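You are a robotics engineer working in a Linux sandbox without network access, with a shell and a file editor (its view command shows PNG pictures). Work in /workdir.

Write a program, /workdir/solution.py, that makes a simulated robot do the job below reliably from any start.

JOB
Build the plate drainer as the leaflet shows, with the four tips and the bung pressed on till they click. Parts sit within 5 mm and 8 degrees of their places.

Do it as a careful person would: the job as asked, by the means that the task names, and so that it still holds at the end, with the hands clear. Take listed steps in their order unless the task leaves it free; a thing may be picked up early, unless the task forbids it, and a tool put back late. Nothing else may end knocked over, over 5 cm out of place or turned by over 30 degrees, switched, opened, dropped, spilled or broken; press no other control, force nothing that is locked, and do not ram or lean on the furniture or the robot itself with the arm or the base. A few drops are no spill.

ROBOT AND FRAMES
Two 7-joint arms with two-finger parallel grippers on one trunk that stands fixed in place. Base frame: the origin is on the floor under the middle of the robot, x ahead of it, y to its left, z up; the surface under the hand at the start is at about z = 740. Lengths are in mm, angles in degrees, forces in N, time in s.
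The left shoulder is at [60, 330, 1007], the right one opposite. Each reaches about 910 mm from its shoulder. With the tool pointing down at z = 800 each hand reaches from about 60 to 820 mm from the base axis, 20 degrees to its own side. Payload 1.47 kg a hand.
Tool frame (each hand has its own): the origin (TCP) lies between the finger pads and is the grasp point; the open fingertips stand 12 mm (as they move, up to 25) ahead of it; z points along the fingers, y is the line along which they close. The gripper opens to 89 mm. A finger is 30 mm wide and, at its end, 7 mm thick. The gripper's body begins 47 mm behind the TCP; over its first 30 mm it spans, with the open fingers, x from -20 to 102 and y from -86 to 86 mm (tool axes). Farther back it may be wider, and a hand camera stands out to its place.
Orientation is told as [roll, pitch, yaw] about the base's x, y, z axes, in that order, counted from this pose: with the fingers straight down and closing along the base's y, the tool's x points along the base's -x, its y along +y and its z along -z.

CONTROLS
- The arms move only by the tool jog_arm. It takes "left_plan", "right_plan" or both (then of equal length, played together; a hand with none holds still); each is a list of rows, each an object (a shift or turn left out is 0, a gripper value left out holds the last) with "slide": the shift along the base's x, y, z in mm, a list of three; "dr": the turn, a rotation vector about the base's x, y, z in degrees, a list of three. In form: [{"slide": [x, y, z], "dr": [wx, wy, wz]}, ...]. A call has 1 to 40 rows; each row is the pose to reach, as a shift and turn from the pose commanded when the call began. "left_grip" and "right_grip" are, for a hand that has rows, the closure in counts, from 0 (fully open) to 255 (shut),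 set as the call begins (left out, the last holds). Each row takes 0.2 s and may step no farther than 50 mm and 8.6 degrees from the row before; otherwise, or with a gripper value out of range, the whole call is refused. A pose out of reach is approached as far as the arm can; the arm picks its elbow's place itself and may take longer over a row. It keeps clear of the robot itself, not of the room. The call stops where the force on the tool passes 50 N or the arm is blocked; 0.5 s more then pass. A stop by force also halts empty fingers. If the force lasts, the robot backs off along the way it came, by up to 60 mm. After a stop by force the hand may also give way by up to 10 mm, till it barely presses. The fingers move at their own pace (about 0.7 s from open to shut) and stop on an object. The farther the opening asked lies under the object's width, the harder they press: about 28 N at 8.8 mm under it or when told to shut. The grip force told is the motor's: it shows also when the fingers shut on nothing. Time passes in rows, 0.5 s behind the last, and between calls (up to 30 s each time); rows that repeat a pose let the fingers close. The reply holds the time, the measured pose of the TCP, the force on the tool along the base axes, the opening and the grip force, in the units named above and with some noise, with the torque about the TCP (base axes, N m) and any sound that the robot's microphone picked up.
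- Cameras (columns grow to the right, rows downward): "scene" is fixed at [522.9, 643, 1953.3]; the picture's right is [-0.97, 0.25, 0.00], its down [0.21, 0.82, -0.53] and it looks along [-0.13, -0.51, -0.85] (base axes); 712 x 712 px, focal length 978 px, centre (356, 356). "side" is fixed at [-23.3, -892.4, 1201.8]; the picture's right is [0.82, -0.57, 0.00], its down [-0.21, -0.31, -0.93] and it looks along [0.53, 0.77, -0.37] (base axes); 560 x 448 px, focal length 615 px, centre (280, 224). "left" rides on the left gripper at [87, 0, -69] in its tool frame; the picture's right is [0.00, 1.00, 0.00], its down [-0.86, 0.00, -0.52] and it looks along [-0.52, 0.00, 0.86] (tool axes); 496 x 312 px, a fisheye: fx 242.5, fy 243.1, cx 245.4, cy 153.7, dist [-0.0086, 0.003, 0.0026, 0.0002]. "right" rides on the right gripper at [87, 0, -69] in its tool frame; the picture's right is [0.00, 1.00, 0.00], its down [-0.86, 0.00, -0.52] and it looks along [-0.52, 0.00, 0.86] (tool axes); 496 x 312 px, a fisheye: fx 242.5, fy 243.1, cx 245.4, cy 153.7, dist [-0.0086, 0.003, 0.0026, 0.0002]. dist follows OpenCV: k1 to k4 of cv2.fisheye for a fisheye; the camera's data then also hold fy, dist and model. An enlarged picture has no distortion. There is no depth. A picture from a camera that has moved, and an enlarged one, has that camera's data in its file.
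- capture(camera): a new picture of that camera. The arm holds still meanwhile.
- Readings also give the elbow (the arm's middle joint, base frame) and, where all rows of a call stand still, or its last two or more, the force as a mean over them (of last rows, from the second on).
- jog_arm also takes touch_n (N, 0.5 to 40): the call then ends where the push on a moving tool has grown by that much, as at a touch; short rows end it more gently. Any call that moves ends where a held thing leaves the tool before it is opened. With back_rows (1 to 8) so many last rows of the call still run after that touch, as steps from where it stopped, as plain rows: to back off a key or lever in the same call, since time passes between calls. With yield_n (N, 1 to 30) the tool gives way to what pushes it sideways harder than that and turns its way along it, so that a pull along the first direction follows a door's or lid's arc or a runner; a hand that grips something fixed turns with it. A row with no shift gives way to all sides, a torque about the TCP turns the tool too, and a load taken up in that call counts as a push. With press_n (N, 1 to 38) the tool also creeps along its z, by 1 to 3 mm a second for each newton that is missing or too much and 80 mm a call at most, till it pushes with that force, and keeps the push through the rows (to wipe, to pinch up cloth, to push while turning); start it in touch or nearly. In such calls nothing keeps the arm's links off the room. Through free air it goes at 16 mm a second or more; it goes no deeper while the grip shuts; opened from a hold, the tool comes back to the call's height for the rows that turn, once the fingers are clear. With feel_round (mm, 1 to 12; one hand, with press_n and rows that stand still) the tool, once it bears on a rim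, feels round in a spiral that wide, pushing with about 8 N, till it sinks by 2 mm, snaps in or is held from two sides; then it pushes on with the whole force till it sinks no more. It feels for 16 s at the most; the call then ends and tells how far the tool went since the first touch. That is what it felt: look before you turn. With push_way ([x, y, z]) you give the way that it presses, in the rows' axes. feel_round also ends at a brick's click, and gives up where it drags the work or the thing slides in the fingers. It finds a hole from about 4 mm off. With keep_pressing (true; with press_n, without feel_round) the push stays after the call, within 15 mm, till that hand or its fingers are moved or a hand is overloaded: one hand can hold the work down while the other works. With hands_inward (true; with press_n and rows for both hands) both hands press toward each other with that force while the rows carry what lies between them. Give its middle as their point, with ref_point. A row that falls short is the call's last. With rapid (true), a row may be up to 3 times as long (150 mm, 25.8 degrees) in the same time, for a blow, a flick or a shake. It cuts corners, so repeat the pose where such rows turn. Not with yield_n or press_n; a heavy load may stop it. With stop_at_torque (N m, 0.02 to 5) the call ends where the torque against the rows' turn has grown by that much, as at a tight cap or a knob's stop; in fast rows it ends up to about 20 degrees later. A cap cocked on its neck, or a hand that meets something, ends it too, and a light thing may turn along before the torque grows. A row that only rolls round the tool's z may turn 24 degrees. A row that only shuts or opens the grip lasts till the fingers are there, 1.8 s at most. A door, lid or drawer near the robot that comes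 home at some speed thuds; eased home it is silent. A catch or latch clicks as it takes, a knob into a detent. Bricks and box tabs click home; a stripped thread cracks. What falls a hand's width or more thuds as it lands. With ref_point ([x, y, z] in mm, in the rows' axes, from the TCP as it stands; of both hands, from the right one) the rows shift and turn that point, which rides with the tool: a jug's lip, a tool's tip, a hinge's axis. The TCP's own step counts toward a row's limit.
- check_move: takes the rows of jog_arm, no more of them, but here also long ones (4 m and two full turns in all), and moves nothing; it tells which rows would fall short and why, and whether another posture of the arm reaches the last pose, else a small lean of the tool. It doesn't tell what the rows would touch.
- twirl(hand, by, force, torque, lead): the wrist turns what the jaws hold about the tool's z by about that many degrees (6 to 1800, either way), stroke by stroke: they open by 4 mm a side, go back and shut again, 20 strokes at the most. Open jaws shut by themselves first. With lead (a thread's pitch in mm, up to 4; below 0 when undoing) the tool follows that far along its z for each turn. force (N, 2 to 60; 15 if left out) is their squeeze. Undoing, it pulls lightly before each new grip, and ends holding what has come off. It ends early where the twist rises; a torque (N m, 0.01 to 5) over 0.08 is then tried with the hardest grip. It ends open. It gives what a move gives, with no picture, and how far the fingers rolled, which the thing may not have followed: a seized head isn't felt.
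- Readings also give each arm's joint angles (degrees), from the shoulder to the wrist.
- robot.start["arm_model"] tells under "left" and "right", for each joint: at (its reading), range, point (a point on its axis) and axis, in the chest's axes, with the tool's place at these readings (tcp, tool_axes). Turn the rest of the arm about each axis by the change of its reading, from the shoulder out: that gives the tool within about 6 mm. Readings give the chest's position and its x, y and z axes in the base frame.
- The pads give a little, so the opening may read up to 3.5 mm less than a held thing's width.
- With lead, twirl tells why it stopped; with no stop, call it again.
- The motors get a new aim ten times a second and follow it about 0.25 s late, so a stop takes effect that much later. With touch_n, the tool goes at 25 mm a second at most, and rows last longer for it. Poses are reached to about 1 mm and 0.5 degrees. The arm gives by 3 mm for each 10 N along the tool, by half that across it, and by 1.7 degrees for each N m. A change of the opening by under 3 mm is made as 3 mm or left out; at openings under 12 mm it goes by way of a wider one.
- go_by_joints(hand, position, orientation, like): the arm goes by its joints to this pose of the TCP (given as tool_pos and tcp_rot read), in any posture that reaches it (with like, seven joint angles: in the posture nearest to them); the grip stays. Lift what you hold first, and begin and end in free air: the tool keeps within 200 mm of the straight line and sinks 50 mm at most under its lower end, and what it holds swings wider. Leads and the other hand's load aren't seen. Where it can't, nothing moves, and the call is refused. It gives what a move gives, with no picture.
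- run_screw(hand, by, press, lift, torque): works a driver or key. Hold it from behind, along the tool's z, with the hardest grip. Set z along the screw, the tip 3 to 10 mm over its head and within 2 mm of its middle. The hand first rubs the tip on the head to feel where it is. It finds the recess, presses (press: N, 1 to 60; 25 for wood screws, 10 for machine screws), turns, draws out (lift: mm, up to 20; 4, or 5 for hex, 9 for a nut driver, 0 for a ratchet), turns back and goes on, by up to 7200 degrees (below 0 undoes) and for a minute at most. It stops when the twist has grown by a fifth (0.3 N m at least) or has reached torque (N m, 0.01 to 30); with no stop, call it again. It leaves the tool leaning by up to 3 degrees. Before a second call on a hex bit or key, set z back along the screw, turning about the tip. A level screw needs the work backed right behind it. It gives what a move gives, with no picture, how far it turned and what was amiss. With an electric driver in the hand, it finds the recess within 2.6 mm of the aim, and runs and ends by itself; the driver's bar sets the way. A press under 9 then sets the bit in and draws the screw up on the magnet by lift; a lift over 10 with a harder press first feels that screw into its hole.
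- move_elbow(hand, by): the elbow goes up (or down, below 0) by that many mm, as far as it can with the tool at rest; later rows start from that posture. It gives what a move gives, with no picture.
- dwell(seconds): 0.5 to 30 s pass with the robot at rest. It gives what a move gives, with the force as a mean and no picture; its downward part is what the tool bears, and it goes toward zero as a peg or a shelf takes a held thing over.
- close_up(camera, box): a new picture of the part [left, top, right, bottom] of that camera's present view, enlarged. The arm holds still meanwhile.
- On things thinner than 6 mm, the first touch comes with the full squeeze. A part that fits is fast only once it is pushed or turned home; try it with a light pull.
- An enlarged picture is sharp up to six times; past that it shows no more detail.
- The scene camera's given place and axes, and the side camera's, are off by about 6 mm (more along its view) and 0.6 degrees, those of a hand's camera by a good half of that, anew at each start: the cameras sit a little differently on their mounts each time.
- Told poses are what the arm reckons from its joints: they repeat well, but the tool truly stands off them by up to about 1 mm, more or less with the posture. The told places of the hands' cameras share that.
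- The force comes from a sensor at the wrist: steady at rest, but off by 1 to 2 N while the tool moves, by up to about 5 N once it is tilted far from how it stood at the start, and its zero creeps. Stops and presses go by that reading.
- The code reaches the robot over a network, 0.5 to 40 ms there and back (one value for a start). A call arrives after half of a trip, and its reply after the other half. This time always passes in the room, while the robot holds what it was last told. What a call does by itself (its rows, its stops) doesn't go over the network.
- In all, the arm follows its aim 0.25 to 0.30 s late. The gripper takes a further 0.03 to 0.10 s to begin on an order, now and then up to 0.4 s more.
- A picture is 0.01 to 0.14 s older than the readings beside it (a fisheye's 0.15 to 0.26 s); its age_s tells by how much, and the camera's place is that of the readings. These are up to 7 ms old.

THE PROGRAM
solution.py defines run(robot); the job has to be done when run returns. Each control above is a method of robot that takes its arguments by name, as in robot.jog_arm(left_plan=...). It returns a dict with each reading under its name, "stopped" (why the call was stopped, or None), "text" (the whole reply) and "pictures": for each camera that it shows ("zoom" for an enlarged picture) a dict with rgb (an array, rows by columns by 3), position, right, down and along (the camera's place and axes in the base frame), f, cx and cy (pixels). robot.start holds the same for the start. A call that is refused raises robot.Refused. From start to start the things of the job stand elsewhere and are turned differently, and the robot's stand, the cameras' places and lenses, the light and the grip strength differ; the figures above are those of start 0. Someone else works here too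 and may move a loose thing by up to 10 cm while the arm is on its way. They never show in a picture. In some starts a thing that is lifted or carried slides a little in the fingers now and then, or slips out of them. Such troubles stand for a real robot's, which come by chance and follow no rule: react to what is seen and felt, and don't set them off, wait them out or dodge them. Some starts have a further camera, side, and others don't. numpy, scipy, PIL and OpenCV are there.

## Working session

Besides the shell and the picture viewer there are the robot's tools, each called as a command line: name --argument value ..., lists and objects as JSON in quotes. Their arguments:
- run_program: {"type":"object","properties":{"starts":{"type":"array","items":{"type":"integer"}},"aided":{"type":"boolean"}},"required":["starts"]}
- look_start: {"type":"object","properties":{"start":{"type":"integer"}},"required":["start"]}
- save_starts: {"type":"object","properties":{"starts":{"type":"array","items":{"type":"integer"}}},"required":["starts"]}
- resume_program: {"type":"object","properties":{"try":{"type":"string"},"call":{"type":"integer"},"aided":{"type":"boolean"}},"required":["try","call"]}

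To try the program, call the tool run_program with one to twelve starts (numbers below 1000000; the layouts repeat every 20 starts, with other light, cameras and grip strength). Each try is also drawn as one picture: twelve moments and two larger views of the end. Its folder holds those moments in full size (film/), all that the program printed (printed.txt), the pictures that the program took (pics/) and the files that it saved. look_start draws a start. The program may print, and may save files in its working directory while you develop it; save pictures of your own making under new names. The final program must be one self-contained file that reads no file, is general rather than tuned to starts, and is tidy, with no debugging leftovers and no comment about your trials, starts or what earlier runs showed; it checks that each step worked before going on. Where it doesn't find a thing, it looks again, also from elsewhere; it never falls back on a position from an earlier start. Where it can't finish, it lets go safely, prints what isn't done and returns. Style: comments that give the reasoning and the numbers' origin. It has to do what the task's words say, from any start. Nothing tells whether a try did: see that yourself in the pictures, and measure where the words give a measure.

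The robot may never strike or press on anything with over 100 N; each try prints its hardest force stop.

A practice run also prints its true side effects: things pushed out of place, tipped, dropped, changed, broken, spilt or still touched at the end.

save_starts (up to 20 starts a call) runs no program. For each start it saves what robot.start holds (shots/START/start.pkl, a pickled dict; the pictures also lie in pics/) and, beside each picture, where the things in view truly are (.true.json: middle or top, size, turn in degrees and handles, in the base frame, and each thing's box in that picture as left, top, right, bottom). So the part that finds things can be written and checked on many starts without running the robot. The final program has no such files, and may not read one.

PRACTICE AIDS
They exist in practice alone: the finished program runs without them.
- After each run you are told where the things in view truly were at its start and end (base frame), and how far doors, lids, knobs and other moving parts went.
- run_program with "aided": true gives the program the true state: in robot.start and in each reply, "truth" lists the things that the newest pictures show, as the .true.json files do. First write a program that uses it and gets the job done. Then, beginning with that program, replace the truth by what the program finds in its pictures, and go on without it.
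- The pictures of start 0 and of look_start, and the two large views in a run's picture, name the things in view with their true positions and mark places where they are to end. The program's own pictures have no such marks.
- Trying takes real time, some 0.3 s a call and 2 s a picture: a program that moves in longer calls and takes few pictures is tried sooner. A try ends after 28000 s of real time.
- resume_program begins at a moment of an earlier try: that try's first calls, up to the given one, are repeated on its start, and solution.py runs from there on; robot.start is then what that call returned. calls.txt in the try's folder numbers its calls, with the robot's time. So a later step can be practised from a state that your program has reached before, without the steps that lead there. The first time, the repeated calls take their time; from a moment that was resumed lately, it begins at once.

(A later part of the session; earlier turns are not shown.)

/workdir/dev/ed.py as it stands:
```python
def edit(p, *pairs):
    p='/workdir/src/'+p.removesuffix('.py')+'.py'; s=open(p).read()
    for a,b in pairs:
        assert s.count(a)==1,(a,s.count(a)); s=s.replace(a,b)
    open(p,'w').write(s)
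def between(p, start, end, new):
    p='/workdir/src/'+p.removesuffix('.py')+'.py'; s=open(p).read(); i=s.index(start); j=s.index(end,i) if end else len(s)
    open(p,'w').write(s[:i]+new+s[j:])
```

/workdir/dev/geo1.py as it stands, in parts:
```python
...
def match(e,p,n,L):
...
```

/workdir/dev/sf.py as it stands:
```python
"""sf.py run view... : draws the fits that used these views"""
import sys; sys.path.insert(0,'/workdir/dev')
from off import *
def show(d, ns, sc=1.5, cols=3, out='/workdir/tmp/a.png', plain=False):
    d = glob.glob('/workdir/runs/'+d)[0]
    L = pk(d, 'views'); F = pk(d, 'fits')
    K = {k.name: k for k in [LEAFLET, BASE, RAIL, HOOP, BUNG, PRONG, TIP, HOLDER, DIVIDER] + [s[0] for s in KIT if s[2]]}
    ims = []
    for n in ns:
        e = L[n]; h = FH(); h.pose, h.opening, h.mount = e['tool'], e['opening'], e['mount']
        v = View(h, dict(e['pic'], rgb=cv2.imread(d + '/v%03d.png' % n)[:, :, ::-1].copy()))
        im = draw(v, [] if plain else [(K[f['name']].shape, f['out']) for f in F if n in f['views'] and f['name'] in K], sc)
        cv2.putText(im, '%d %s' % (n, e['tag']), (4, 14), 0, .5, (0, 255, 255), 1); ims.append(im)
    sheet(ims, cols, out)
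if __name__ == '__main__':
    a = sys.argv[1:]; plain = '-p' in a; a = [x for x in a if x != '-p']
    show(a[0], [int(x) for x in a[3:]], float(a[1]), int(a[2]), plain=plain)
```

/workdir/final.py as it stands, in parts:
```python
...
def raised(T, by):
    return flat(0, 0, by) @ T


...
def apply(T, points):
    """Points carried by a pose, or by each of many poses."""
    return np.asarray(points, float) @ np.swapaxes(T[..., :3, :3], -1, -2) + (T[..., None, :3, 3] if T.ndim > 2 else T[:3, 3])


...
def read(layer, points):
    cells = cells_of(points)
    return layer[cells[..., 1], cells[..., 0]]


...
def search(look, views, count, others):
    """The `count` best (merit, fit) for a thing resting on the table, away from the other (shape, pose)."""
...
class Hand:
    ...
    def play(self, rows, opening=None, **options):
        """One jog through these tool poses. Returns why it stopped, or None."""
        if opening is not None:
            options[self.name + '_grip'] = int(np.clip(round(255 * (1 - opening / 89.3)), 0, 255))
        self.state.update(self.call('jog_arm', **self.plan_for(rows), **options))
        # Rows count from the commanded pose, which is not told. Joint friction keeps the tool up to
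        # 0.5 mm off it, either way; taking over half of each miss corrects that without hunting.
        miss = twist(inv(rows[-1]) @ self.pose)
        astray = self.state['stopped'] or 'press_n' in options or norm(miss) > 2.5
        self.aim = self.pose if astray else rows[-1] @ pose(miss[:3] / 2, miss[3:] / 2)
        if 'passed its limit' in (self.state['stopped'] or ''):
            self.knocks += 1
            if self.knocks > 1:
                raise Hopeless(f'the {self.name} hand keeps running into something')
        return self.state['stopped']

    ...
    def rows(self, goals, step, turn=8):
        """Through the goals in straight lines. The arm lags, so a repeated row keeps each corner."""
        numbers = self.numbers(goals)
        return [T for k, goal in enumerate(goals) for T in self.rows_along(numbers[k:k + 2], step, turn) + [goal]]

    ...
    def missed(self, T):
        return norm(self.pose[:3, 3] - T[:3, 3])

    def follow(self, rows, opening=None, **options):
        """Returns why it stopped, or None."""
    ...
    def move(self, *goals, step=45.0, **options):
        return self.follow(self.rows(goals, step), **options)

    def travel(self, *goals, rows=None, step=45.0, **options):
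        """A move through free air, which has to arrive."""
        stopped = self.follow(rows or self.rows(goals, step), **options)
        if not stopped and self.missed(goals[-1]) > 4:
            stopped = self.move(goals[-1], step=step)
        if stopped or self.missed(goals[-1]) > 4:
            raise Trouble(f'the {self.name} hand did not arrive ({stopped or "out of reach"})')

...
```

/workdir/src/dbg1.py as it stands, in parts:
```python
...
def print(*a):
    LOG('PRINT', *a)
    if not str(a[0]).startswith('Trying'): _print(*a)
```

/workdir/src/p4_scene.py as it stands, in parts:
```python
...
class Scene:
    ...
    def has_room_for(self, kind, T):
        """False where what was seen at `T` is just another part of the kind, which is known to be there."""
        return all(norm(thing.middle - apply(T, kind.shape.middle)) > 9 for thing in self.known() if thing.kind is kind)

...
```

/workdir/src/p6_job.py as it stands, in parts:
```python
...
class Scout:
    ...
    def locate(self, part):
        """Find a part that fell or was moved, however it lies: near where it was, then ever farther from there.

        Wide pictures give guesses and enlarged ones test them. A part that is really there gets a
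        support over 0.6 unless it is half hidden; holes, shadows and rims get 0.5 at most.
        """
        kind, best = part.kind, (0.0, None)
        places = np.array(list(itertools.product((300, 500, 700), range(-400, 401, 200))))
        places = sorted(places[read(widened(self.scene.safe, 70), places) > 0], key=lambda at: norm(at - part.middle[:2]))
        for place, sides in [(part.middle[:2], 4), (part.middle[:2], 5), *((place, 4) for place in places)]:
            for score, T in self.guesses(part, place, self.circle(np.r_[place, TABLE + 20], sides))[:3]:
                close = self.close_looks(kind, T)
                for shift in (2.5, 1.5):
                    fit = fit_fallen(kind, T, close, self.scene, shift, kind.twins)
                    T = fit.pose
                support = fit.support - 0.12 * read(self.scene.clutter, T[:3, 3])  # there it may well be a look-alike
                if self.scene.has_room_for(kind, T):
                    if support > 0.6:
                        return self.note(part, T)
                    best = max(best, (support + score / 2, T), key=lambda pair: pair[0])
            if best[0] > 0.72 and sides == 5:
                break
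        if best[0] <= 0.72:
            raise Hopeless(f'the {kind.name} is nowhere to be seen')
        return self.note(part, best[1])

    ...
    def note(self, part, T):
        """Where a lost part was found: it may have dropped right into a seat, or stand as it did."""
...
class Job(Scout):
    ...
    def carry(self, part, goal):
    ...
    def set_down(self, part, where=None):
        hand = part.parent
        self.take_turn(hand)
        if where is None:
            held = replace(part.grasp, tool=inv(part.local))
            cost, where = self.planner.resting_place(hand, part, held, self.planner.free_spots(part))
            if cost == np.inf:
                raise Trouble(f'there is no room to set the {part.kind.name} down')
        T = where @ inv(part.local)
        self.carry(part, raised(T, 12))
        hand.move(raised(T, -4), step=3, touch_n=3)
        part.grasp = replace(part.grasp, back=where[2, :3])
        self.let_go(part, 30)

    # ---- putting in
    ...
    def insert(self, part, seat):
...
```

```bash
cd /workdir; sed -n '1,/def side_view/p' src/p5_plan.py
```

```text
# ---------------------------------------------------------------- choosing hand and grasp

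@dataclass
class Plan:
    """Who picks which part, and how. With `via`, the part is first brought to that pose: to be handed
    over to `taker` with the grasp `second`, or else to be set down. With `stroke`, it is only shoved there."""
    cost: float
    hand: Hand = None
    part: Thing = None
    grasp: Grasp = None
    via: np.ndarray = None
    taker: Hand = None
    second: Grasp = None
    stroke: np.ndarray = None


def cheaper(*plans):
    return min(plans, key=lambda plan: plan.cost)


def cheapest_first(costs):
    """The indices of the finite costs in a table."""
    return zip(*np.unravel_index(np.argsort(costs, axis=None)[:np.isfinite(costs).sum()], costs.shape))


def cruising(T, points):
    """The pose straight above or below `T` at which these points in it clear everything."""
    return raised(T, CRUISE - apply(T, points)[:, 2].min())


# Where the hands may meet, their fingertips' middle: the y axis runs from the right hand to the left.
MEETINGS = np.array([flat(x, y, 950, yaw) @ pose(turn=(0, spin, 0)) for x in (340, 410, 480) for y in (-100, 0, 100)
                     for yaw in (-25, 0, 25) for spin in range(0, 360, 30)])


class Planner:
    def __init__(self, scene, hands):
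        self.scene, self.hands = scene, hands
        self.failed = []  # (hand, tool pose) of picks that did not work

    def effort(self, hand, tools):
        """At these poses and on the way down to them."""
        above = tools.copy()
        above[..., 2, 3] = np.maximum(tools[..., 2, 3], CRUISE + 28)
        cost = np.maximum(hand.effort(tools), hand.effort(above))
        for T in [T for by, T in self.failed if by is hand]:
            cost = cost + 12 * ((norm(tools[..., :3, 3] - T[:3, 3], axis=-1) < 15) & (abs(tools - T)[..., :3, :3].max((-1, -2)) < 0.4))
        return cost

    def crowding(self, part, where, grasp):
        """On the hand's way in and once it has shut. The last 2 mm are left out: the fingertips may end on what bears the part."""
        cost, upright = 0, min(abs(where[2, 2]), where[2, :3] @ grasp.back) > 0.99
        for by in (0,) if upright else (0, 15, 35, 70):
            cost = max(cost, self.scene.crowding(raised(where @ grasp.backed(by), 2), grasp.opening, part))
            if cost == np.inf or gap_to(part.kind.shape, apply(grasp.backed(by), hand_bulk(grasp.opening))) < 1.5:
                return np.inf
        if part.fallen and self.scene.crowding(raised(where @ grasp.tool, 2), grasp.width, part) == np.inf:
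            return np.inf
        return cost

    def best_turn(self, hand, part, where, grasp):
        """The (cost, turn) that suits the hand best, of the turns that leave a part at `where` the same."""
        turns, best = part.kind.symmetries, (np.inf, None)
        efforts = self.effort(hand, where @ turns @ grasp.tool)
        for k in np.argsort(efforts):
            if efforts[k] < best[0]:
                cost = efforts[k] + self.crowding(part, where, grasp.turned(turns[k]))
                best = (cost, turns[k]) if cost < best[0] else best
        return best

    def plan(self, seat):
        """Straight to the seat if that can be done, else by way of the other hand, else by way of a better place."""
        parts = self.scene.loose(seat.kind)
        parts = [part for part in parts if part.fallen][:1] or parts

        @functools.cache
        def at_seat(hand, grasp):
            return grasp.cost + self.best_turn(hand, parts[0], seat.pose, grasp)[0]

        best = self.direct(parts, at_seat)
        if best.cost > 20:
            best = cheaper(best, self.by_other_hand(parts[0], at_seat))
        if best.hand is None:
            best = self.by_better_place(parts[0])
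        misses = sum(norm(T[:3, 3] - parts[0].middle) < 60 for _, T in self.failed)
        if parts[0].parent is None and (best.hand is None or misses % 4 == 3):
            best = self.by_shoving(parts[0]) or best
        if best.hand is None:
            raise Trouble(f'no hand can get at the {seat.kind.name}')
        return best

    def direct(self, parts, at_seat):
        best = Plan(np.inf)
        for grasp, hand, part in itertools.product(parts[0].kind.grasps, self.hands, parts):
            # A parked hand has to change places first. A part at the end of a row comes out more freely.
            cost = 0.4 * (abs(hand.pose[1, 3]) > 480) + sum(norm(other.middle - part.middle) < 50 for other in parts)
            if cost + grasp.cost < best.cost and cost + at_seat(hand, grasp) < best.cost:
                more, turn = self.best_turn(hand, part, part.pose, grasp)
                if turn is not None:
                    best = cheaper(best, Plan(cost + at_seat(hand, grasp) + more, hand, part, grasp.turned(turn)))
        return best

    def pinches(self, part, hands):
        """Yields the ways to pick a part up as it lies, about in the order of their cost.

        They are drawn at random: the hand leans, the fingertips `bite` past the pinched point, which lies
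        `aside` of the fingers' middle, and the fingers open by more or less `slack`.
        """
        random, count, up = np.random.default_rng(len(self.failed)), 40000, part.pose[2, :3]
        points, axes, widths, extras = map(np.array, zip(*part.kind.pinches))
        odds = np.exp(-(axes @ up / 0.3) ** 2 - extras / 8) * (abs(axes @ up) < 0.65)
        k = random.choice(len(odds), count, p=odds / odds.sum())
        axes, widths, slope = axes[k] * random.choice([-1, 1], (count, 1)), widths[k], axes[k] @ up
        lean, bite, aside, slack = (random.choice(values, count) for values in (
            np.arange(-30, 55, 7.5), (2, 3, 4, 5, 6, 8, 12), (-12, -6, 0, 6, 12), (5, 8, 11)))
        backs = unit(np.cross(axes, np.cross(up, axes)))
        tools = frame(points[k], axes, Rotation.from_rotvec(lean[:, None] * axes, degrees=True).apply(-backs))
        tools[:, :3, 3] += aside[:, None] * tools[:, :3, 0] + (bite - fingertip(widths))[:, None] * tools[:, :3, 2]
        own = extras[k] + (slope / 0.2) ** 2 + (lean / 20) ** 2 + abs(aside) / 8 + 8 / bite + (11 - slack) / 2.5
        costs = np.array([self.effort(hand, part.pose @ tools) for hand in hands]) + own
        terrain = self.scene.terrain(part, clutter=0)
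        for opening in np.unique(widths + slack):  # the map of heights quickly sorts out those that collide
            rest = np.flatnonzero((widths + slack == opening) & np.isfinite(costs).any(0))
            for bulk in (gripper_shape(opening).boxes.reshape(-1, 3), hand_bulk(opening)[::5]):
                hit = lift_needed(terrain, apply(part.pose @ tools[rest], bulk)) > 1.5
                costs[:, rest[hit]], rest = np.inf, rest[~hit]
        # Of pinches that are much alike, the cheapest that fits stands for all.
        families = np.rint(np.c_[tools[:, :3, 1], points[k] / 4, (lean + 1) / 15, aside / 13, bite > 4.5])
        tries = collections.Counter()
        for side, n in cheapest_first(costs):
            family = side, *families[n]
            tries[family] += 1
            for back in (backs[n], -tools[n, :3, 2]) if tries[family] < 4 else ():
                grasp = Grasp(tools[n], widths[n], widths[n] + slack[n], own[n], back)
                if (crowding := self.crowding(part, part.pose, grasp)) < np.inf:
                    tries[family] = np.inf
                    yield costs[side, n], Plan(costs[side, n] + crowding, hands[side], part, grasp)
                    break

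    def meeting(self, plan, taker, second, risk):
        """The plan, ending with a hand-over at the place that suits both arms best."""
        left, right = (plan.grasp, second)[::plan.hand.side]
        across = unit(right.tool[:3, 2] - left.tool[:3, 2])
        up = unit(np.cross(across, np.cross(0.001 * left.tool[:3, 0] - left.tool[:3, 2], across)))  # also if they face each other
        poses = MEETINGS @ inv(frame((left.tool[:3, 3] + right.tool[:3, 3]) / 2, across, up))
        costs = plan.hand.effort(poses @ plan.grasp.tool) + taker.effort(poses @ second.tool) + read(risk, MEETINGS[:, :3, 3]) / 3
        return replace(plan, cost=plan.cost + costs.min(), via=poses[costs.argmin()], taker=taker, second=second)

    @staticmethod
    def fit_together(first, second):
        """Whether two hands can hold a part, and come and go along their fingers. Their bodies are known less well."""
        points, shape = hand_bulk(second.opening), hand_shape(first.opening)
        for one, two in ((0, 0), (0, 15), (15, 0), (0, 40), (40, 0)):
            placed = apply(inv(first.tool @ pose((0, 0, -one))) @ second.tool @ pose((0, 0, -two)), points)
            if gap_to(shape, placed) < 2 or gap_to(shape, placed[points[:, 2] < -20]) < 8:
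                return False
        return True

    def by_other_hand(self, part, at_seat):
        """One hand picks the part up as it lies and holds it out; the other takes it as it has to go in."""
        best, risk = Plan(np.inf), self.scene.risk(part)
        turns = part.kind.symmetries[::3 if part.kind.turns == 24 else 1]
        takers = {giver: taker for giver, taker in (self.hands, self.hands[::-1])
                  if min(at_seat(taker, grasp) for grasp in part.kind.grasps) < np.inf}
        for least, first in itertools.islice(self.pinches(part, list(takers)), 150 * bool(takers)):
            if least + 8 > best.cost:
                break
            taker = takers[first.hand]
            for grasp, turn in itertools.product(part.kind.grasps, turns):
                plan, second = replace(first, cost=first.cost + at_seat(taker, grasp) + 4), grasp.turned(turn)
                if plan.cost + 2 < best.cost and second.tool[:3, 2] @ first.grasp.tool[:3, 2] < 0.6:
                    plan = self.meeting(plan, taker, second, risk)
                    if plan.cost < best.cost and self.fit_together(first.grasp, second):
                        best = plan
        if best.hand is not None:
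            points = [apply(grasp.tool, hand_bulk(grasp.opening)) for grasp in (best.grasp, best.second)]
            best.via = cruising(best.via, np.vstack([*points, part.kind.shape.edges[:, :3]]))
        return best

    def by_better_place(self, part):
        best, spots = Plan(np.inf), self.free_spots(part)
        for least, plan in itertools.islice(self.pinches(part, self.hands), 100):
            if least + 8 > best.cost:
                break
            cost, where = self.resting_place(plan.hand, part, plan.grasp, spots)
            best = cheaper(best, replace(plan, cost=plan.cost + cost, via=where))
        return best

    def free_spots(self, part):
        """The terrain, and the places on it (with their costs) that have most room and that both hands reach well."""
        terrain = self.scene.terrain(part)
        room = CELL * cv2.distanceTransform(np.uint8(terrain <= TABLE) * self.scene.safe, cv2.DIST_L2, 5)[::8, ::8]
        places, room = GRID[::8, ::8][room > 12], room[room > 12]
        tools = np.array([[tool_pose((*place, TABLE + 30), heading) for heading in (-60, 0, 60)] for place in places])
        costs = 250 / room + read(self.scene.risk(part), places) + sum(np.minimum(hand.effort(tools).min(1), 8) for hand in self.hands)
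        best = np.argsort(costs)[:16]
        return widened(terrain, 8), places[best], costs[best] - costs.min()

    def resting_place(self, hand, part, grasp, spots):
        """The (cost, pose) at which to let go of a part so that it stands up, or at least lies on its side."""
        terrain, places, costs = spots
        shape = part.kind.shape
        poses = np.array([tool_pose((0, 0, 0), heading, lean) for heading in range(0, 360, 30)
                          for lean in (-28, -15, 0, 15, 30, 45, 55)]) @ inv(grasp.tool)
        own, points = shape.boxes.reshape(-1, 3), apply(grasp.tool, hand_bulk(grasp.opening)[::5])
        drop = np.maximum(apply(poses, own)[..., 2].min(1) - apply(poses, points)[..., 2].min(1), 0)
        poses[:, :2, 3] -= apply(poses, [shape.middle])[:, 0, :2]
        poses[:, 2, 3] += drop - apply(poses, own)[..., 2].min(1)
        poses = np.array([flat(*place, TABLE) @ poses for place in places])
        tilt = tilt_of(poses)
        outcome = np.interp(tilt, (0, 15, 40, 90, 110, 135), (0, 1, 8, 14, 15, 28)) if part.kind.look else abs(tilt - 90) / 10
        costs = costs[:, None] + self.effort(hand, poses @ grasp.tool) + outcome + drop / 3
        costs[lift_needed(terrain, apply(poses, np.vstack([points, shape.edges[::3, :3]]))) > 2] = np.inf
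        return costs.min(), poses.reshape(-1, 4, 4)[costs.argmin()]

    def shoves(self, part, terrain):
        """Yields tool poses behind a part, drawn at random, and ever longer strokes with which the shut fingers can push it."""
        random, count = np.random.default_rng(len(self.failed)), 50000
        lanes = np.add.outer(np.arange(0, 360, 90), np.linspace(-7, 7, 15))  # the narrow ones run along the base's walls
        angles = yaw_of(self.scene.things[0].pose) + np.r_[np.arange(0, 360, 6), lanes.ravel()]
        tools = random.choice([tool_pose((0, 0, 0), heading, lean) for heading in angles
                               for lean in (-25, -7, 0, 0, 7, 15, 30, 45)], count)
        ways, k = np.array([flat(0, 0, 0, angle)[:3, 0] for angle in angles]), random.integers(len(angles), size=count)
        outline, bottom = part.points - part.middle, part.kind.shape.underside(part.pose)[:, 2].min()
        rear = np.where(abs(np.cross(Z, ways) @ outline.T) < 12, -ways @ outline.T, -40).max(1) + abs(part.kind.shape.edges[:, 6]).max()
        along, face = ways[k], apply(tools, [(x, y, fingertip(0)) for x in (-15, 15) for y in (-7, 7)])
        behind = rear[k] + np.einsum('npi,ni->np', face - face.mean(1, keepdims=True), along).max(1) + 3
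        tools[:, :3, 3] = part.middle - behind[:, None] * along - face.mean(1) + random.uniform(-6, 6, (count, 1)) * np.cross(Z, along)
        tools[:, 2, 3] = bottom + np.clip(random.uniform(0.3, 1.6, count) * (part.middle[2] - bottom), 2, 16) - face[..., 2].min(1)

        def blocked(shifts):
            points = part.points[::1 + len(outline) // 60]
            return (read(terrain, points + shifts[..., None, :]) > points[:, 2] + 2.5).mean(-1)

        n, corners = np.arange(count), gripper_shape(0).boxes
        for length in range(0, 141, 5):
            for bulk, most in ((corners[[0, 4]], 20000), (corners, 6000), (hand_bulk(0)[::5], 1500)):
                n = n[lift_needed(terrain, apply(tools[n], bulk.reshape(-1, 3)) + length * along[n, None]) < 0][:most]
            n = n[blocked(length * along[n]) <= blocked(0 * X) + 0.03]
            if length in (15, 25, 40, 70, 100, 140):
                yield tools[n], length * along[n], (length - 3) * along[n]

    def by_shoving(self, part):
        """The shove that brings a part to where a pinch fits, else the one that gains most room; None if there is none."""
        terrain, points = self.scene.terrain(part, clutter=0), part.points[::10]
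        tools, strokes, shifts = map(np.concatenate, zip(*self.shoves(part, terrain)))
        ends, cramp = tools.copy(), self.scene.risk(part) / 2
        ends[:, :3, 3] += strokes
        for height, need in ((5, 15), (60, 60)):
            room = CELL * cv2.distanceTransform(np.uint8(terrain < points[:, 2].min() + height), cv2.DIST_L2, 5)
            cramp = cramp + 12 * np.exp(-room / need)
        costs = np.array([np.maximum(self.effort(hand, tools), self.effort(hand, ends)) / 3 for hand in self.hands])
        costs += read(cramp, points + shifts[:, None]).mean(1) + (tilt_of(tools @ DOWN) / 25) ** 2 + norm(strokes, axis=1) / 100
        for place in part.shoved_from:  # never back to where it was stuck before
            costs += 20 * np.exp(-norm(part.middle + shifts - place, axis=1) / 15)
        plans, where = {}, part.pose
        for side, n in cheapest_first(costs):
            plan = Plan(costs[side, n], self.hands[side], part, Grasp(inv(where) @ tools[n], 0, 0), stroke=strokes[n])
            plans.setdefault(tuple(shifts[n] // 15), replace(plan, via=pose(shifts[n]) @ where))
        try:
            for plan in list(plans.values())[:10]:
                part.put(plan.via, None)
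                if next(self.pinches(part, self.hands), None):
                    return plan
        finally:
            part.put(where, None)
        return next(iter(plans.values()), None)

    def side_view(self, hand, part):
```

```bash
cd /workdir; cat > tmp/edit.py <<'E'
import sys; sys.path.insert(0,'dev')
from ed import *
edit('p6_job',
("""                support = fit.support - 0.12 * read(self.scene.clutter, T[:3, 3])  # there it may well be a look-alike
                if self.scene.has_room_for(kind, T):
                    if support > 0.6:
                        return self.note(part, T)
                    best = max(best, (support + score / 2, T), key=lambda pair: pair[0])
""", """                foreign = read(self.scene.clutter, apply(T, kind.shape.middle))  # there it may well be a look-alike
                if self.scene.has_room_for(kind, T):
                    if fit.support > 0.6 + 0.12 * foreign:
                        return self.note(part, T)
                    if not foreign:
                        best = max(best, (fit.support + score / 2, T), key=lambda pair: pair[0])
"""),
("""        T = where @ inv(part.local)
        self.carry(part, raised(T, 12))
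        hand.move(raised(T, -4), step=3, touch_n=3)
""", """        T = where @ inv(part.local)
        self.planner.failed.append((hand, T))
        self.carry(part, raised(T, 20))
        self.planner.failed.pop()
        hand.move(raised(T, -4), step=3, touch_n=3)
"""))
edit('p3_hand',
("""        if 'passed its limit' in (self.state['stopped'] or ''):""", """        if re.search('passed its limit|blocked', self.state['stopped'] or ''):"""),
("""        stopped = self.follow(rows or self.rows(goals, step), **options)
        if not stopped and self.missed(goals[-1]) > 4:
            stopped = self.move(goals[-1], step=step)
""", """        unloaded, stopped = self.force, self.follow(rows or self.rows(goals, step), **options)
        if not stopped and self.missed(goals[-1]) > 4:
            stopped = 'it met something' if norm(self.force - unloaded) > 6 else self.move(goals[-1], step=step)
"""))
edit('p5_plan', ("# (hand, tool pose) of picks that did not work", "# (hand, tool pose) at which something did not work"))
E
python3 tmp/edit.py; grep -c "blocked" runs/02[0-6]*/log.txt | grep -v ":0"; grep -n "SKIP\|DROPPED\|== locate\|guesses\|FOUND" runs/026_start3/log.txt | cut -c1-170 | head -50; sed -n 1,76p src/p2c_hunt.py
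```

```text
runs/026_start11/log.txt:6
133:   DROPPED at row 8 of 18 [450.0, -104.0, 843.0]
136:== locate rail t=168
147:   guesses [('0.77', [373, -145, 755]), ('0.74', [371, -145, 766]), ('0.72', [372, -131, 757]), ('0.71', [371, -156, 760]), ('0.69', [373, -121, 763]), ('0.69', [373,
192:   guesses [('0.79', [371, -144, 757]), ('0.74', [371, -134, 760]), ('0.74', [371, -159, 755]), ('0.72', [373, -123, 761])]
209:   FOUND rail [373.0, -145.0, 751.0] tilt 90 fallen
388:   DROPPED at row 16 of 22 [481.0, -29.0, 893.0]
391:== locate hoop t=440
401:   guesses [('0.31', [356, -31, 781]), ('0.30', [356, -45, 783]), ('0.30', [356, -94, 781]), ('0.30', [358, -4, 781]), ('0.29', [280, -186, 797]), ('0.29', [356, -62,
423:   guesses [('0.24', [474, 78, 766]), ('0.22', [362, 31, 780]), ('0.21', [472, 81, 780]), ('0.21', [425, 171, 766]), ('0.21', [363, 63, 781]), ('0.21', [675, 14, 742]
446:   guesses [('0.34', [359, -29, 780]), ('0.33', [359, -2, 779]), ('0.33', [359, 14, 781]), ('0.32', [359, -43, 781]), ('0.31', [359, -16, 780]), ('0.30', [359, -55, 7
467:   guesses [('0.26', [590, -50, 782]), ('0.25', [577, -32, 796]), ('0.25', [573, -51, 800]), ('0.24', [604, -7, 769]), ('0.24', [494, -287, 818]), ('0.23', [598, -86,
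491:   guesses [('0.37', [225, -99, 806]), ('0.34', [255, -163, 791]), ('0.33', [255, -135, 794]), ('0.33', [256, -189, 794]), ('0.32', [225, -117, 804]), ('0.32', [257, 
532:   guesses [('0.33', [723, 20, 786]), ('0.30', [726, 14, 801]), ('0.29', [829, 73, 792]), ('0.29', [766, 87, 802]), ('0.29', [729, 11, 812]), ('0.29', [858, 69, 790])
547:   guesses [('0.30', [360, 158, 784]), ('0.30', [359, 110, 782]), ('0.30', [359, 128, 783]), ('0.29', [360, 174, 783]), ('0.29', [359, 185, 782]), ('0.28', [362, 139,
580:   guesses [('0.35', [363, -287, 780]), ('0.35', [361, -269, 780]), ('0.34', [363, -301, 781]), ('0.33', [361, -392, 783]), ('0.33', [262, -154, 800]), ('0.33', [263,
621:   guesses [('0.34', [698, -168, 798]), ('0.32', [689, -192, 782]), ('0.30', [696, -156, 786]), ('0.30', [693, -173, 786]), ('0.29', [701, -197, 822]), ('0.29', [706,
640:   guesses [('0.30', [486, 122, 777]), ('0.26', [361, 19, 779]), ('0.25', [362, 61, 783]), ('0.25', [362, 48, 781]), ('0.25', [361, 72, 780]), ('0.23', [464, 139, 790
658:   guesses [('0.40', [823, 92, 772]), ('0.40', [824, 68, 781]), ('0.38', [870, 87, 771]), ('0.37', [849, 87, 771]), ('0.37', [834, 92, 774]), ('0.36', [810, 70, 781])
674:   guesses [('0.22', [359, -349, 781]), ('0.20', [359, -364, 783]), ('0.20', [359, -319, 780]), ('0.20', [362, -330, 785]), ('0.19', [537, -293, 822]), ('0.19', [361,
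683:   guesses [('0.32', [228, -276, 811]), ('0.32', [228, -243, 810]), ('0.32', [261, -307, 798]), ('0.31', [228, -257, 807]), ('0.31', [227, -341, 805]), ('0.31', [234,
699:   guesses [('0.36', [514, 368, 791]), ('0.32', [499, 369, 793]), ('0.32', [503, 360, 783]), ('0.29', [305, 548, 791]), ('0.29', [301, 536, 789]), ('0.29', [300, 596,
716:   guesses [('0.24', [657, -219, 780]), ('0.24', [753, -372, 775]), ('0.23', [764, -376, 781]), ('0.22', [787, -378, 778]), ('0.22', [511, -377, 787]), ('0.22', [777,
733:   guesses [('0.37', [434, 369, 794]), ('0.36', [434, 376, 802]), ('0.30', [436, 336, 786]), ('0.29', [446, 367, 788]), ('0.28', [427, 363, 781]), ('0.26', [516, 370,
748:   guesses [('0.29', [718, 394, 797]), ('0.29', [735, 400, 813]), ('0.28', [825, 388, 816]), ('0.28', [728, 402, 821]), ('0.27', [753, 332, 787]), ('0.27', [868, 447,
755:PRINT SKIP hoop the hoop is nowhere to be seen
774:   DROPPED at row 11 of 22 [478.0, 89.0, 892.0]
777:== locate hoop t=900
787:   guesses [('0.39', [462, 7, 768]), ('0.35', [356, 31, 783]), ('0.35', [356, 50, 782]), ('0.34', [356, 66, 781]), ('0.34', [356, 18, 783]), ('0.33', [355, 0, 781])]
807:   FOUND hoop [463.0, 8.0, 768.0] tilt 112 fallen
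961:== locate bung t=1062
972:   guesses [('0.52', [315, 322, 749])]
986:   guesses [('0.60', [314, 322, 751])]
1008:   FOUND bung [315.0, 321.0, 750.0] tilt 2 standing
1438:== locate bung t=1547
1448:   guesses [('0.55', [347, 17, 750])]
1469:   guesses [('0.54', [347, 18, 748])]
1480:   FOUND bung [347.0, 16.0, 750.0] tilt 1 standing
1498:== locate bung t=1634
1509:   guesses [('0.52', [347, 16, 750])]
1530:   guesses [('0.56', [348, 17, 750])]
1549:   guesses [('0.57', [346, 17, 750])]
1568:   guesses [('0.49', [347, 17, 752]), ('0.45', [334, 16, 751])]
1587:   guesses [('0.36', [425, 73, 750]), ('0.34', [423, 61, 752]), ('0.33', [467, 106, 763]), ('0.33', [459, 110, 777]), ('0.31', [425, 43, 750]), ('0.31', [417, 67, 75
1607:   guesses [('0.43', [151, -337, 799]), ('0.42', [153, -345, 792]), ('0.41', [155, -329, 805]), ('0.41', [435, -162, 755])]
1620:   guesses [('0.33', [364, 37, 764]), ('0.32', [466, 84, 750]), ('0.30', [477, 90, 752]), ('0.30', [479, 116, 780]), ('0.29', [449, 84, 750]), ('0.29', [474, 118, 76
1636:   guesses [('0.44', [517, -170, 754]), ('0.42', [432, -165, 756]), ('0.39', [440, -164, 764])]
1657:   guesses [('0.41', [614, 70, 762]), ('0.41', [610, 73, 751]), ('0.40', [596, 75, 751]), ('0.39', [543, 77, 752]), ('0.37', [599, 76, 760]), ('0.37', [553, 78, 757]
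1673:   guesses [('0.33', [274, 364, 804]), ('0.31', [269, 358, 797]), ('0.29', [282, 370, 809])]
1686:   guesses [('0.25', [615, 75, 756]), ('0.22', [614, 78, 767]), ('0.21', [603, 81, 756]), ('0.20', [544, 83, 755])]
1697:   guesses [('0.21', [333, 408, 809]), ('0.21', [453, 436, 770]), ('0.20', [458, 453, 779]), ('0.19', [349, 408, 810]), ('0.19', [448, 454, 776])]


# ---------------------------------------------------------------- finding a part that fell

class Volume:
    """What several wide views show of a lost part in the space round a place; all that is known is left out.

    Each voxel holds a matrix M, such that t M t tells how well an edge along t is seen there, and
    how much of the part's colour is seen there.
    """
    STEP = 3.0

    def __init__(self, views, place, kind, scene):
        self.kind, self.scene, self.terrain = kind, scene, widened(scene.terrain(), 5)
        self.shells = [kind.shape.shell(grow, 60) for grow in (-2.5, 6)]
        self.corner = np.array([place[0] - 156, place[1] - 156, TABLE - 3])
        points = self.corner + self.STEP * np.moveaxis(np.indices((105, 105, 50)), 0, -1)
        total = 0
        for view in views:
            pixels = np.float32(view.project(points)).reshape(105, -1, 2)
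            total = total + np.dstack([cv2.remap(layer, pixels, None, cv2.INTER_LINEAR) for layer in self.layers_of(view)])
        total = total.reshape(105, 105, 50, -1)
        total = total[..., :-1] / np.maximum(total[..., -1:], 0.6 * len(views))
        self.edges, self.colour = total[..., :9].reshape(105, 105, 50, 3, 3), total[..., 9]

    def layers_of(self, view):
        known, colour = self.scene.known(), self.kind.colour
        rays, eye = view.rays(), view.camera[:3, 3]
        ground = eye + rays * (TABLE - eye[2]) / np.minimum(rays[..., 2:], -0.05)
        clear = view.clear_of([thing.points for thing in known if thing.kind is LEAFLET])  # it pictures all the parts
        clear *= 1 - read(widened(self.scene.clutter, 8), ground)
        dx, dy, noise = slopes_of(view.rgb)
        xx, yy, xy = (cv2.GaussianBlur((a * b).sum(2), (0, 0), 0.8) for a, b in ((dx, dx), (dy, dy), (dx, dy)))
        strength = clear * np.hypot(xx - yy, 2 * xy) / (xx + yy + (2 * noise) ** 2)
        share = clear * colour_shares(view.rgb, view.hand.grey).get(colour, 0.0)
        for thing in known:
            for pixel in Outline(view, thing.kind.shape, thing.pose, thing.pose, []).pixels:
                cv2.circle(strength, np.rint(pixel).astype(int), 2, 0, -1)
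            if thing.kind.colour == colour:
                cv2.fillConvexPoly(share, cv2.convexHull(np.rint(view.project(thing.points)).astype(np.int32)), 0)
        # An edge in the picture lies in a plane through the camera; M favours the directions in that plane.
        angle = np.arctan2(2 * xy, xx - yy)[..., None] / 2
        normal = unit(np.cross(rays, np.gradient(rays, axis=0) * np.cos(angle) - np.gradient(rays, axis=1) * np.sin(angle)))
        matrix = strength[..., None, None] * (np.eye(3) - 3 * normal[..., None] * normal[..., None, :])
        layers = [*np.moveaxis(matrix.reshape(*strength.shape, 9), 2, 0), share, clear]
        return [cv2.GaussianBlur(np.float32(layer), (0, 0), 1.6) for layer in layers]

    def voxels(self, points):
        index = np.clip(np.rint((points - self.corner) / self.STEP).astype(int), 0, np.array(self.colour.shape) - 1)
        return tuple(np.moveaxis(index, -1, 0))

    def score(self, edges, poses):
        """How well these outline points match at each pose. Sinking into the table or floating in the air counts against it."""
        points, tangents = apply(poses, edges[:, :3]), edges[:, 3:6] @ np.swapaxes(poses[:, :3, :3], 1, 2)
        rim = points + edges[:, 6:] * unit(np.cross(tangents, Z))  # all views are from above
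        score = np.einsum('npi,npij,npj->n', tangents, self.edges[self.voxels(rim)], tangents, optimize=True) / len(edges)
        if self.kind.colour:  # its colour should fill it and end round it
            inner, outer = (self.colour[self.voxels(apply(poses, shell))] for shell in self.shells)
            score = 0.7 * (score + inner.mean(1) - (outer ** 2).mean(1))
        floating = np.maximum(-lift_needed(self.terrain, rim) - 9, 0)
        return score - 0.03 * np.maximum(TABLE - 2 - rim[..., 2].min(1), 0) - 0.01 * floating

    def guesses(self, count):
        """Lay the shape along strong edges in all ways, then improve the best poses by ever smaller random steps."""
        shape, random = self.kind.shape, np.random.default_rng(0)
        edges = shape.edges[random.permutation(len(shape.edges))[:70]]
        strength = norm(self.edges, axis=(3, 4)) / 2.45 + 0.4 * self.colour
        peaks = np.argwhere((strength == maximum_filter(strength, 3)) & (strength > 0.1))
        peaks = peaks[np.argsort(-strength[tuple(peaks.T)])[:300]]
        if not len(peaks):
            return []
        # Views from above leave the vertical always possible, so level directions get a head start.
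        along = np.linalg.eigh(self.edges[tuple(peaks.T)] - 0.1 * np.outer(Z, Z))[1][..., 2]
        n = 40000
        peak, edge = random.integers(len(peaks), size=n), shape.edges[random.integers(len(shape.edges), size=n)]
        direction = unit(along[peak] * random.choice([-1, 1], (n, 1)) * np.c_[np.ones((n, 2)), random.integers(2, size=n)])
```

```bash
cd /workdir; sed -n 391,445p runs/026_start3/log.txt | grep -v "^   [lr] t" | cut -c1-150; N=$(sed -n 391,423p runs/026_start3/log.txt | grep "look v" | sed 's/.*look v0*//; s/ .*//' | tr '\n' ' '); echo $N; python3 dev/sf.py 026_start3 1.0 3 $N -p
```

```text
== locate hoop t=440
   snap 7
   look v081 left locate hoop
   look v082 left locate hoop
   look v083 left locate hoop
   look v084 left locate hoop
   guesses [('0.31', [356, -31, 781]), ('0.30', [356, -45, 783]), ('0.30', [356, -94, 781]), ('0.30', [358, -4, 781]), ('0.29', [280, -186, 797]), ('0
     fallen hoop [81, 82, 83, 84] sup 0.43 n 560 [355.3, -30.0, 780.8] tilt 90
     fallen hoop [81, 82, 83, 84] sup 0.41 n 563 [355.3, -42.8, 780.9] tilt 90
     fallen hoop [81, 82, 83, 84] sup 0.36 n 540 [355.2, -93.2, 780.3] tilt 91
     fallen hoop [81, 82, 83, 84] sup 0.39 n 543 [355.3, -2.6, 780.5] tilt 91
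     fallen hoop [81, 82, 83, 84] sup 0.25 n 473 [285.0, -186.5, 792.2] tilt 91
     fallen hoop [81, 82, 83, 84] sup 0.40 n 529 [357.2, -61.3, 781.8] tilt 91
     fallen hoop [81, 82, 83, 84] sup 0.05 n 389 [483.8, -25.3, 894.4] tilt 2
     fallen hoop [81, 82, 83, 84] sup 0.06 n 433 [481.3, -54.2, 801.1] tilt 0
     fallen hoop [81, 82, 83, 84] sup 0.09 n 547 [484.1, -20.1, 803.2] tilt 1
     fallen hoop [81, 82, 83, 84] sup 0.08 n 542 [487.6, 11.7, 802.9] tilt 3
     fallen hoop [81, 82, 83, 84] sup 0.08 n 492 [486.8, 38.8, 800.2] tilt 2
   look v085 left locate hoop
   look v086 left locate hoop
   look v087 left locate hoop
   look v088 left locate hoop
   look v089 left locate hoop
   guesses [('0.24', [474, 78, 766]), ('0.22', [362, 31, 780]), ('0.21', [472, 81, 780]), ('0.21', [425, 171, 766]), ('0.21', [363, 63, 781]), ('0.21'
     fallen hoop [85, 86, 87, 88, 89] sup 0.58 n 800 [473.3, 77.1, 762.8] tilt 82
     fallen hoop [85, 86, 87, 88, 89] sup 0.06 n 524 [480.4, -30.6, 893.4] tilt 1
     fallen hoop [85, 86, 87, 88, 89] sup 0.09 n 629 [476.7, -50.6, 801.8] tilt 1
     fallen hoop [85, 86, 87, 88, 89] sup 0.08 n 656 [482.5, -23.0, 800.5] tilt 4
     fallen hoop [85, 86, 87, 88, 89] sup 0.09 n 663 [484.0, 11.6, 799.4] tilt 3
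     fallen hoop [85, 86, 87, 88, 89] sup 0.06 n 637 [486.3, 37.2, 801.0] tilt 1
   look v090 left locate hoop
   look v091 left locate hoop
   look v092 left locate hoop
     fallen hoop [90, 91, 92] sup 0.58 n 525 [472.6, 76.4, 763.2] tilt 81
     fallen hoop [90, 91, 92] sup 0.59 n 527 [472.7, 76.4, 763.2] tilt 81
   look v093 left locate hoop
   look v094 left locate hoop
   look v095 left locate hoop
   look v096 left locate hoop
81 82 83 84 85 86 87 88 89
```

View /workdir/tmp/a.png

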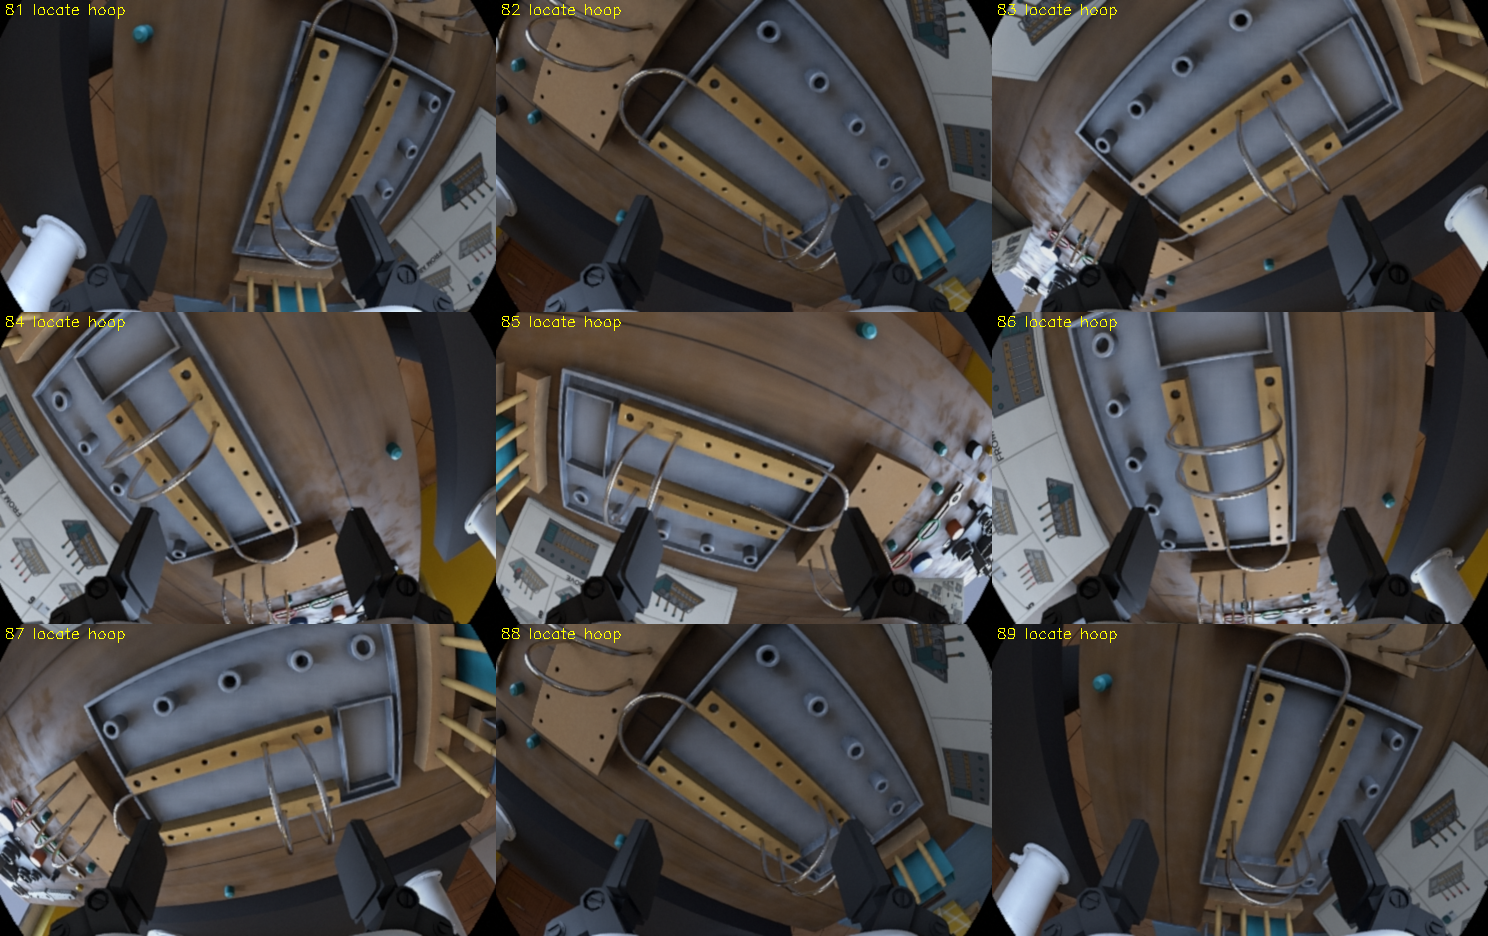

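```bash
cd /workdir; cat > tmp/c1.py <<'E'
import glob,re
for d in sorted(glob.glob('runs/02[0-6]_start*')):
    L=open(d+'/log.txt').read().split('\n'); rows=[]
    g=[]
    for i,l in enumerate(L):
        if 'guesses [' in l: g=re.findall(r"\('([\d.]+)', \[(-?\d+), (-?\d+), (-?\d+)\]",l)
        m=re.match(r'\s+fallen (\w+) (\[[\d, ]+\]) sup ([-\d.]+) n (\d+) (\[.*\]) tilt (\d+)',l)
        if m and i and m[2] in L[i-1] and 'look v' in L[i-2] and len(eval(m[2]))<=3:
            s=float(m[3]); p=eval(m[5]); sc=max([float(a) for a,*q in g if sum((float(u)-v)**2 for u,v in zip(q,p))<400] or [0])
            if .42<s<.66: rows.append('%s %.2f/%.2f %s%s'%(m[1],s,sc,[round(v) for v in p],' F' if 'FOUND' in L[i+1] else ''))
    if rows: print(d[5:],' | '.join(rows))
E
python3 tmp/c1.py
```

```text
021_start1 bung 0.53/0.61 [316, -143, 750] | bung 0.61/0.61 [316, -143, 752] F
021_start11 prong 0.61/0.68 [511, 76, 744] F | tip 0.62/0.73 [487, 268, 748] F
021_start12 bung 0.55/0.67 [431, 161, 751] | bung 0.47/0.67 [429, 160, 747] | bung 0.55/0.67 [431, 161, 751]
023_start1 bung 0.61/0.57 [386, -85, 757] F | prong 0.64/0.34 [505, 39, 805] F | tip 0.63/0.52 [434, 212, 747] F
023_start11 prong 0.64/0.75 [637, -83, 744] F | tip 0.63/0.84 [636, -2, 746] F | tip 0.63/0.80 [627, -20, 748] F
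023_start12 bung 0.64/0.59 [637, -153, 757] F | tip 0.63/0.77 [553, 194, 749] F | tip 0.62/0.84 [520, 185, 748] F | tip 0.53/0.77 [514, 195, 746] | tip 0.58/0.87 [450, 185, 747] | tip 0.63/0.85 [450, 184, 748] F | tip 0.59/0.82 [443, 180, 746] | tip 0.56/0.83 [445, 180, 745] F | tip 0.55/0.79 [455, 178, 747] | tip 0.47/0.79 [456, 178, 748] | tip 0.59/0.79 [457, 178, 748]
025_start12 tip 0.53/0.77 [503, 180, 747] | tip 0.59/0.79 [503, 181, 747] F | tip 0.57/0.83 [503, 181, 747] | tip 0.63/0.83 [503, 181, 747] F | tip 0.62/0.79 [427, 35, 749] F | tip 0.63/0.74 [489, 178, 748] F
025_start13 rail 0.65/0.68 [390, -176, 750] F | prong 0.64/0.72 [657, 77, 751] F | prong 0.65/0.76 [656, 78, 752] F | prong 0.48/0.63 [664, 96, 750] | prong 0.64/0.67 [657, 78, 752] F | prong 0.65/0.72 [656, 77, 752] F | prong 0.63/0.65 [657, 77, 752] F | tip 0.65/0.73 [590, 138, 756] F | divider 0.44/0.32 [408, -18, 767] | divider 0.43/0.00 [537, -106, 808] | divider 0.62/0.64 [725, -15, 766] F | divider 0.59/0.41 [735, -93, 786] | divider 0.53/0.37 [735, 200, 766]
025_start2 tip 0.64/0.77 [694, 140, 746] F
026_start0 rail 0.51/0.71 [310, -103, 769] | tip 0.64/0.75 [560, 186, 748] F
026_start11 tip 0.65/0.66 [386, -163, 756] F | tip 0.59/0.67 [388, -166, 755] | tip 0.63/0.67 [389, -164, 755] F | tip 0.65/0.70 [391, -165, 756] F | tip 0.56/0.68 [394, -166, 755] | tip 0.64/0.70 [394, -166, 756] F | tip 0.65/0.68 [396, -166, 754] F | tip 0.57/0.70 [395, -167, 754] | tip 0.62/0.77 [560, 99, 748] F | tip 0.64/0.76 [627, -9, 746] F | tip 0.61/0.76 [481, 48, 754] F | tip 0.64/0.81 [370, 145, 746] F | tip 0.60/0.74 [520, 11, 755] | tip 0.61/0.75 [520, 11, 756] F | prong 0.65/0.49 [521, 355, 748] F
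026_start3 rail 0.57/0.77 [371, -146, 753] | rail 0.48/0.77 [370, -130, 755] | rail 0.50/0.71 [372, -167, 749] | hoop 0.59/0.24 [473, 76, 763] | hoop 0.44/0.26 [598, -44, 787] | bung 0.58/0.60 [315, 321, 747] | bung 0.55/0.60 [314, 321, 747] F | bung 0.53/0.54 [347, 16, 747] F | bung 0.54/0.57 [347, 16, 748] | bung 0.51/0.49 [347, 15, 747] | bung 0.54/0.53 [347, 16, 747] F | bung 0.51/0.56 [347, 15, 747] | bung 0.51/0.52 [342, 14, 747] F | bung 0.54/0.56 [342, 14, 747] | bung 0.54/0.61 [341, 13, 747]
026_start5 hoop 0.63/0.32 [570, -33, 770] F | hoop 0.64/0.37 [564, -29, 772] F | hoop 0.64/0.29 [608, 36, 776] F | tip 0.58/0.68 [663, 120, 755] | tip 0.60/0.63 [664, 121, 756] F | tip 0.61/0.72 [662, 116, 756] F | tip 0.57/0.71 [662, 115, 756] | tip 0.59/0.54 [662, 116, 755] F | tip 0.57/0.63 [665, 95, 755] | tip 0.56/0.58 [665, 96, 754] F | tip 0.55/0.50 [627, 22, 758] | tip 0.53/0.55 [627, 22, 758] F
026_start7 rail 0.47/0.61 [294, 86, 764] | hoop 0.44/0.29 [522, 80, 781] | hoop 0.43/0.30 [522, 107, 784] | hoop 0.44/0.31 [522, 89, 781] | hoop 0.52/0.41 [653, 468, 744] | hoop 0.53/0.55 [653, 468, 743] | hoop 0.54/0.55 [653, 468, 743] | hoop 0.57/0.37 [655, 467, 742] | hoop 0.59/0.54 [658, 466, 743] | hoop 0.58/0.54 [658, 466, 744]
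```

```bash
cd /workdir; grep -n "SKIP\|DROPPED\|== locate\|FOUND\|PRINT" runs/026_start7/log.txt | cut -c1-130 | head -40; grep -n "\[65[38]\.\d*.*46" runs/026_start7/log.txt | grep fallen | head; grep -n "SKIP" runs/02[56]*/log.txt | cut -c1-140
```

```text
117:   DROPPED at row 15 of 16 [451.0, 161.0, 845.0]
119:PRINT Trying again: test drop.
120:== locate rail t=146
149:   FOUND rail [451.0, 161.0, 758.0] tilt 0 seated
169:   DROPPED at row 8 of 17 [307.0, 121.0, 831.0]
171:PRINT Trying again: test drop.
172:== locate rail t=199
201:   FOUND rail [297.0, 64.0, 751.0] tilt 180 fallen
219:PRINT Trying again: the right hand did not arrive (stopped in row 6 (right hand): the held thing left the tool; the commanded 
220:== locate rail t=254
257:   FOUND rail [298.0, 86.0, 751.0] tilt 0 standing
308:   DROPPED at row 5 of 27 [565.0, 363.0, 890.0]
310:PRINT Trying again: test drop.
311:== locate hoop t=350
338:   FOUND hoop [559.0, 402.0, 797.0] tilt 0 fallen
391:   DROPPED at row 13 of 25 [499.0, 213.0, 892.0]
393:PRINT Trying again: test drop.
394:== locate hoop t=419
751:   FOUND hoop [653.0, 468.0, 744.0] tilt 89 fallen
829:   DROPPED at row 12 of 24 [488.0, 234.0, 892.0]
831:PRINT Trying again: test drop.
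832:== locate hoop t=937
1182:   FOUND hoop [658.0, 466.0, 744.0] tilt 89 fallen
1332:   DROPPED at row 22 of 23 [414.0, 238.0, 893.0]
1334:PRINT Trying again: test drop.
1335:== locate hoop t=1506
1362:   FOUND hoop [414.0, 238.0, 800.0] tilt 1 seated
1544:   DROPPED at row 17 of 23 [520.0, 269.0, 941.0]
1546:PRINT Trying again: test drop.
1547:== locate tip t=1689
1571:   FOUND tip [518.0, 335.0, 749.0] tilt 177 fallen
1649:   DROPPED at row 17 of 29 [470.0, 276.0, 910.0]
1651:PRINT Trying again: test drop.
1652:== locate tip t=1815
1675:   FOUND tip [414.0, 295.0, 750.0] tilt 143 fallen
1761:   DROPPED at row 23 of 27 [519.0, 118.0, 942.0]
1763:PRINT Trying again: test drop.
1764:== locate tip t=1953
1787:   FOUND tip [512.0, 167.0, 756.0] tilt 0 fallen
1791:PRINT Trying again: no hand can get at the tip.
500:     fallen hoop [99, 100, 101, 102] sup 0.64 n 575 [653.9, 467.4, 744.2] tilt 90
630:     fallen hoop [134, 135, 136] sup 0.53 n 536 [653.2, 468.2, 743.0] tilt 89
631:     fallen hoop [134, 135, 136] sup 0.53 n 536 [653.2, 468.2, 743.0] tilt 89
751:   FOUND hoop [653.0, 468.0, 744.0] tilt 89 fallen
901:     fallen hoop [200, 201, 202, 203] sup 0.46 n 554 [653.4, 467.5, 755.9] tilt 89
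1048:     fallen hoop [242, 243, 244] sup 0.59 n 514 [658.1, 466.2, 743.0] tilt 89
1049:     fallen hoop [242, 243, 244] sup 0.59 n 514 [658.1, 466.3, 743.1] tilt 89
1056:     fallen hoop [245, 246, 247] sup 0.58 n 473 [658.0, 466.3, 743.8] tilt 89
1057:     fallen hoop [245, 246, 247] sup 0.58 n 473 [658.1, 466.3, 743.7] tilt 89
1182:   FOUND hoop [658.0, 466.0, 744.0] tilt 89 fallen
runs/025_start12/log.txt:1005:PRINT SKIP prong the prong could not be put in
runs/025_start13/log.txt:1154:PRINT SKIP prong the prong could not be put in
runs/025_start13/log.txt:2284:PRINT SKIP divider no hand can get at the divider
runs/026_start11/log.txt:1324:PRINT SKIP tip the tip could not be put in
runs/026_start11/log.txt:2102:PRINT SKIP prong the left hand keeps running into something
runs/026_start3/log.txt:755:PRINT SKIP hoop the hoop is nowhere to be seen
runs/026_start3/log.txt:2733:PRINT SKIP bung the fingers did not shut on the bung
runs/026_start3/log.txt:3111:PRINT SKIP tip no hand can get at the tip
runs/026_start7/log.txt:1815:PRINT SKIP tip no hand can get at the tipgrep: warning: stray \ before d
```

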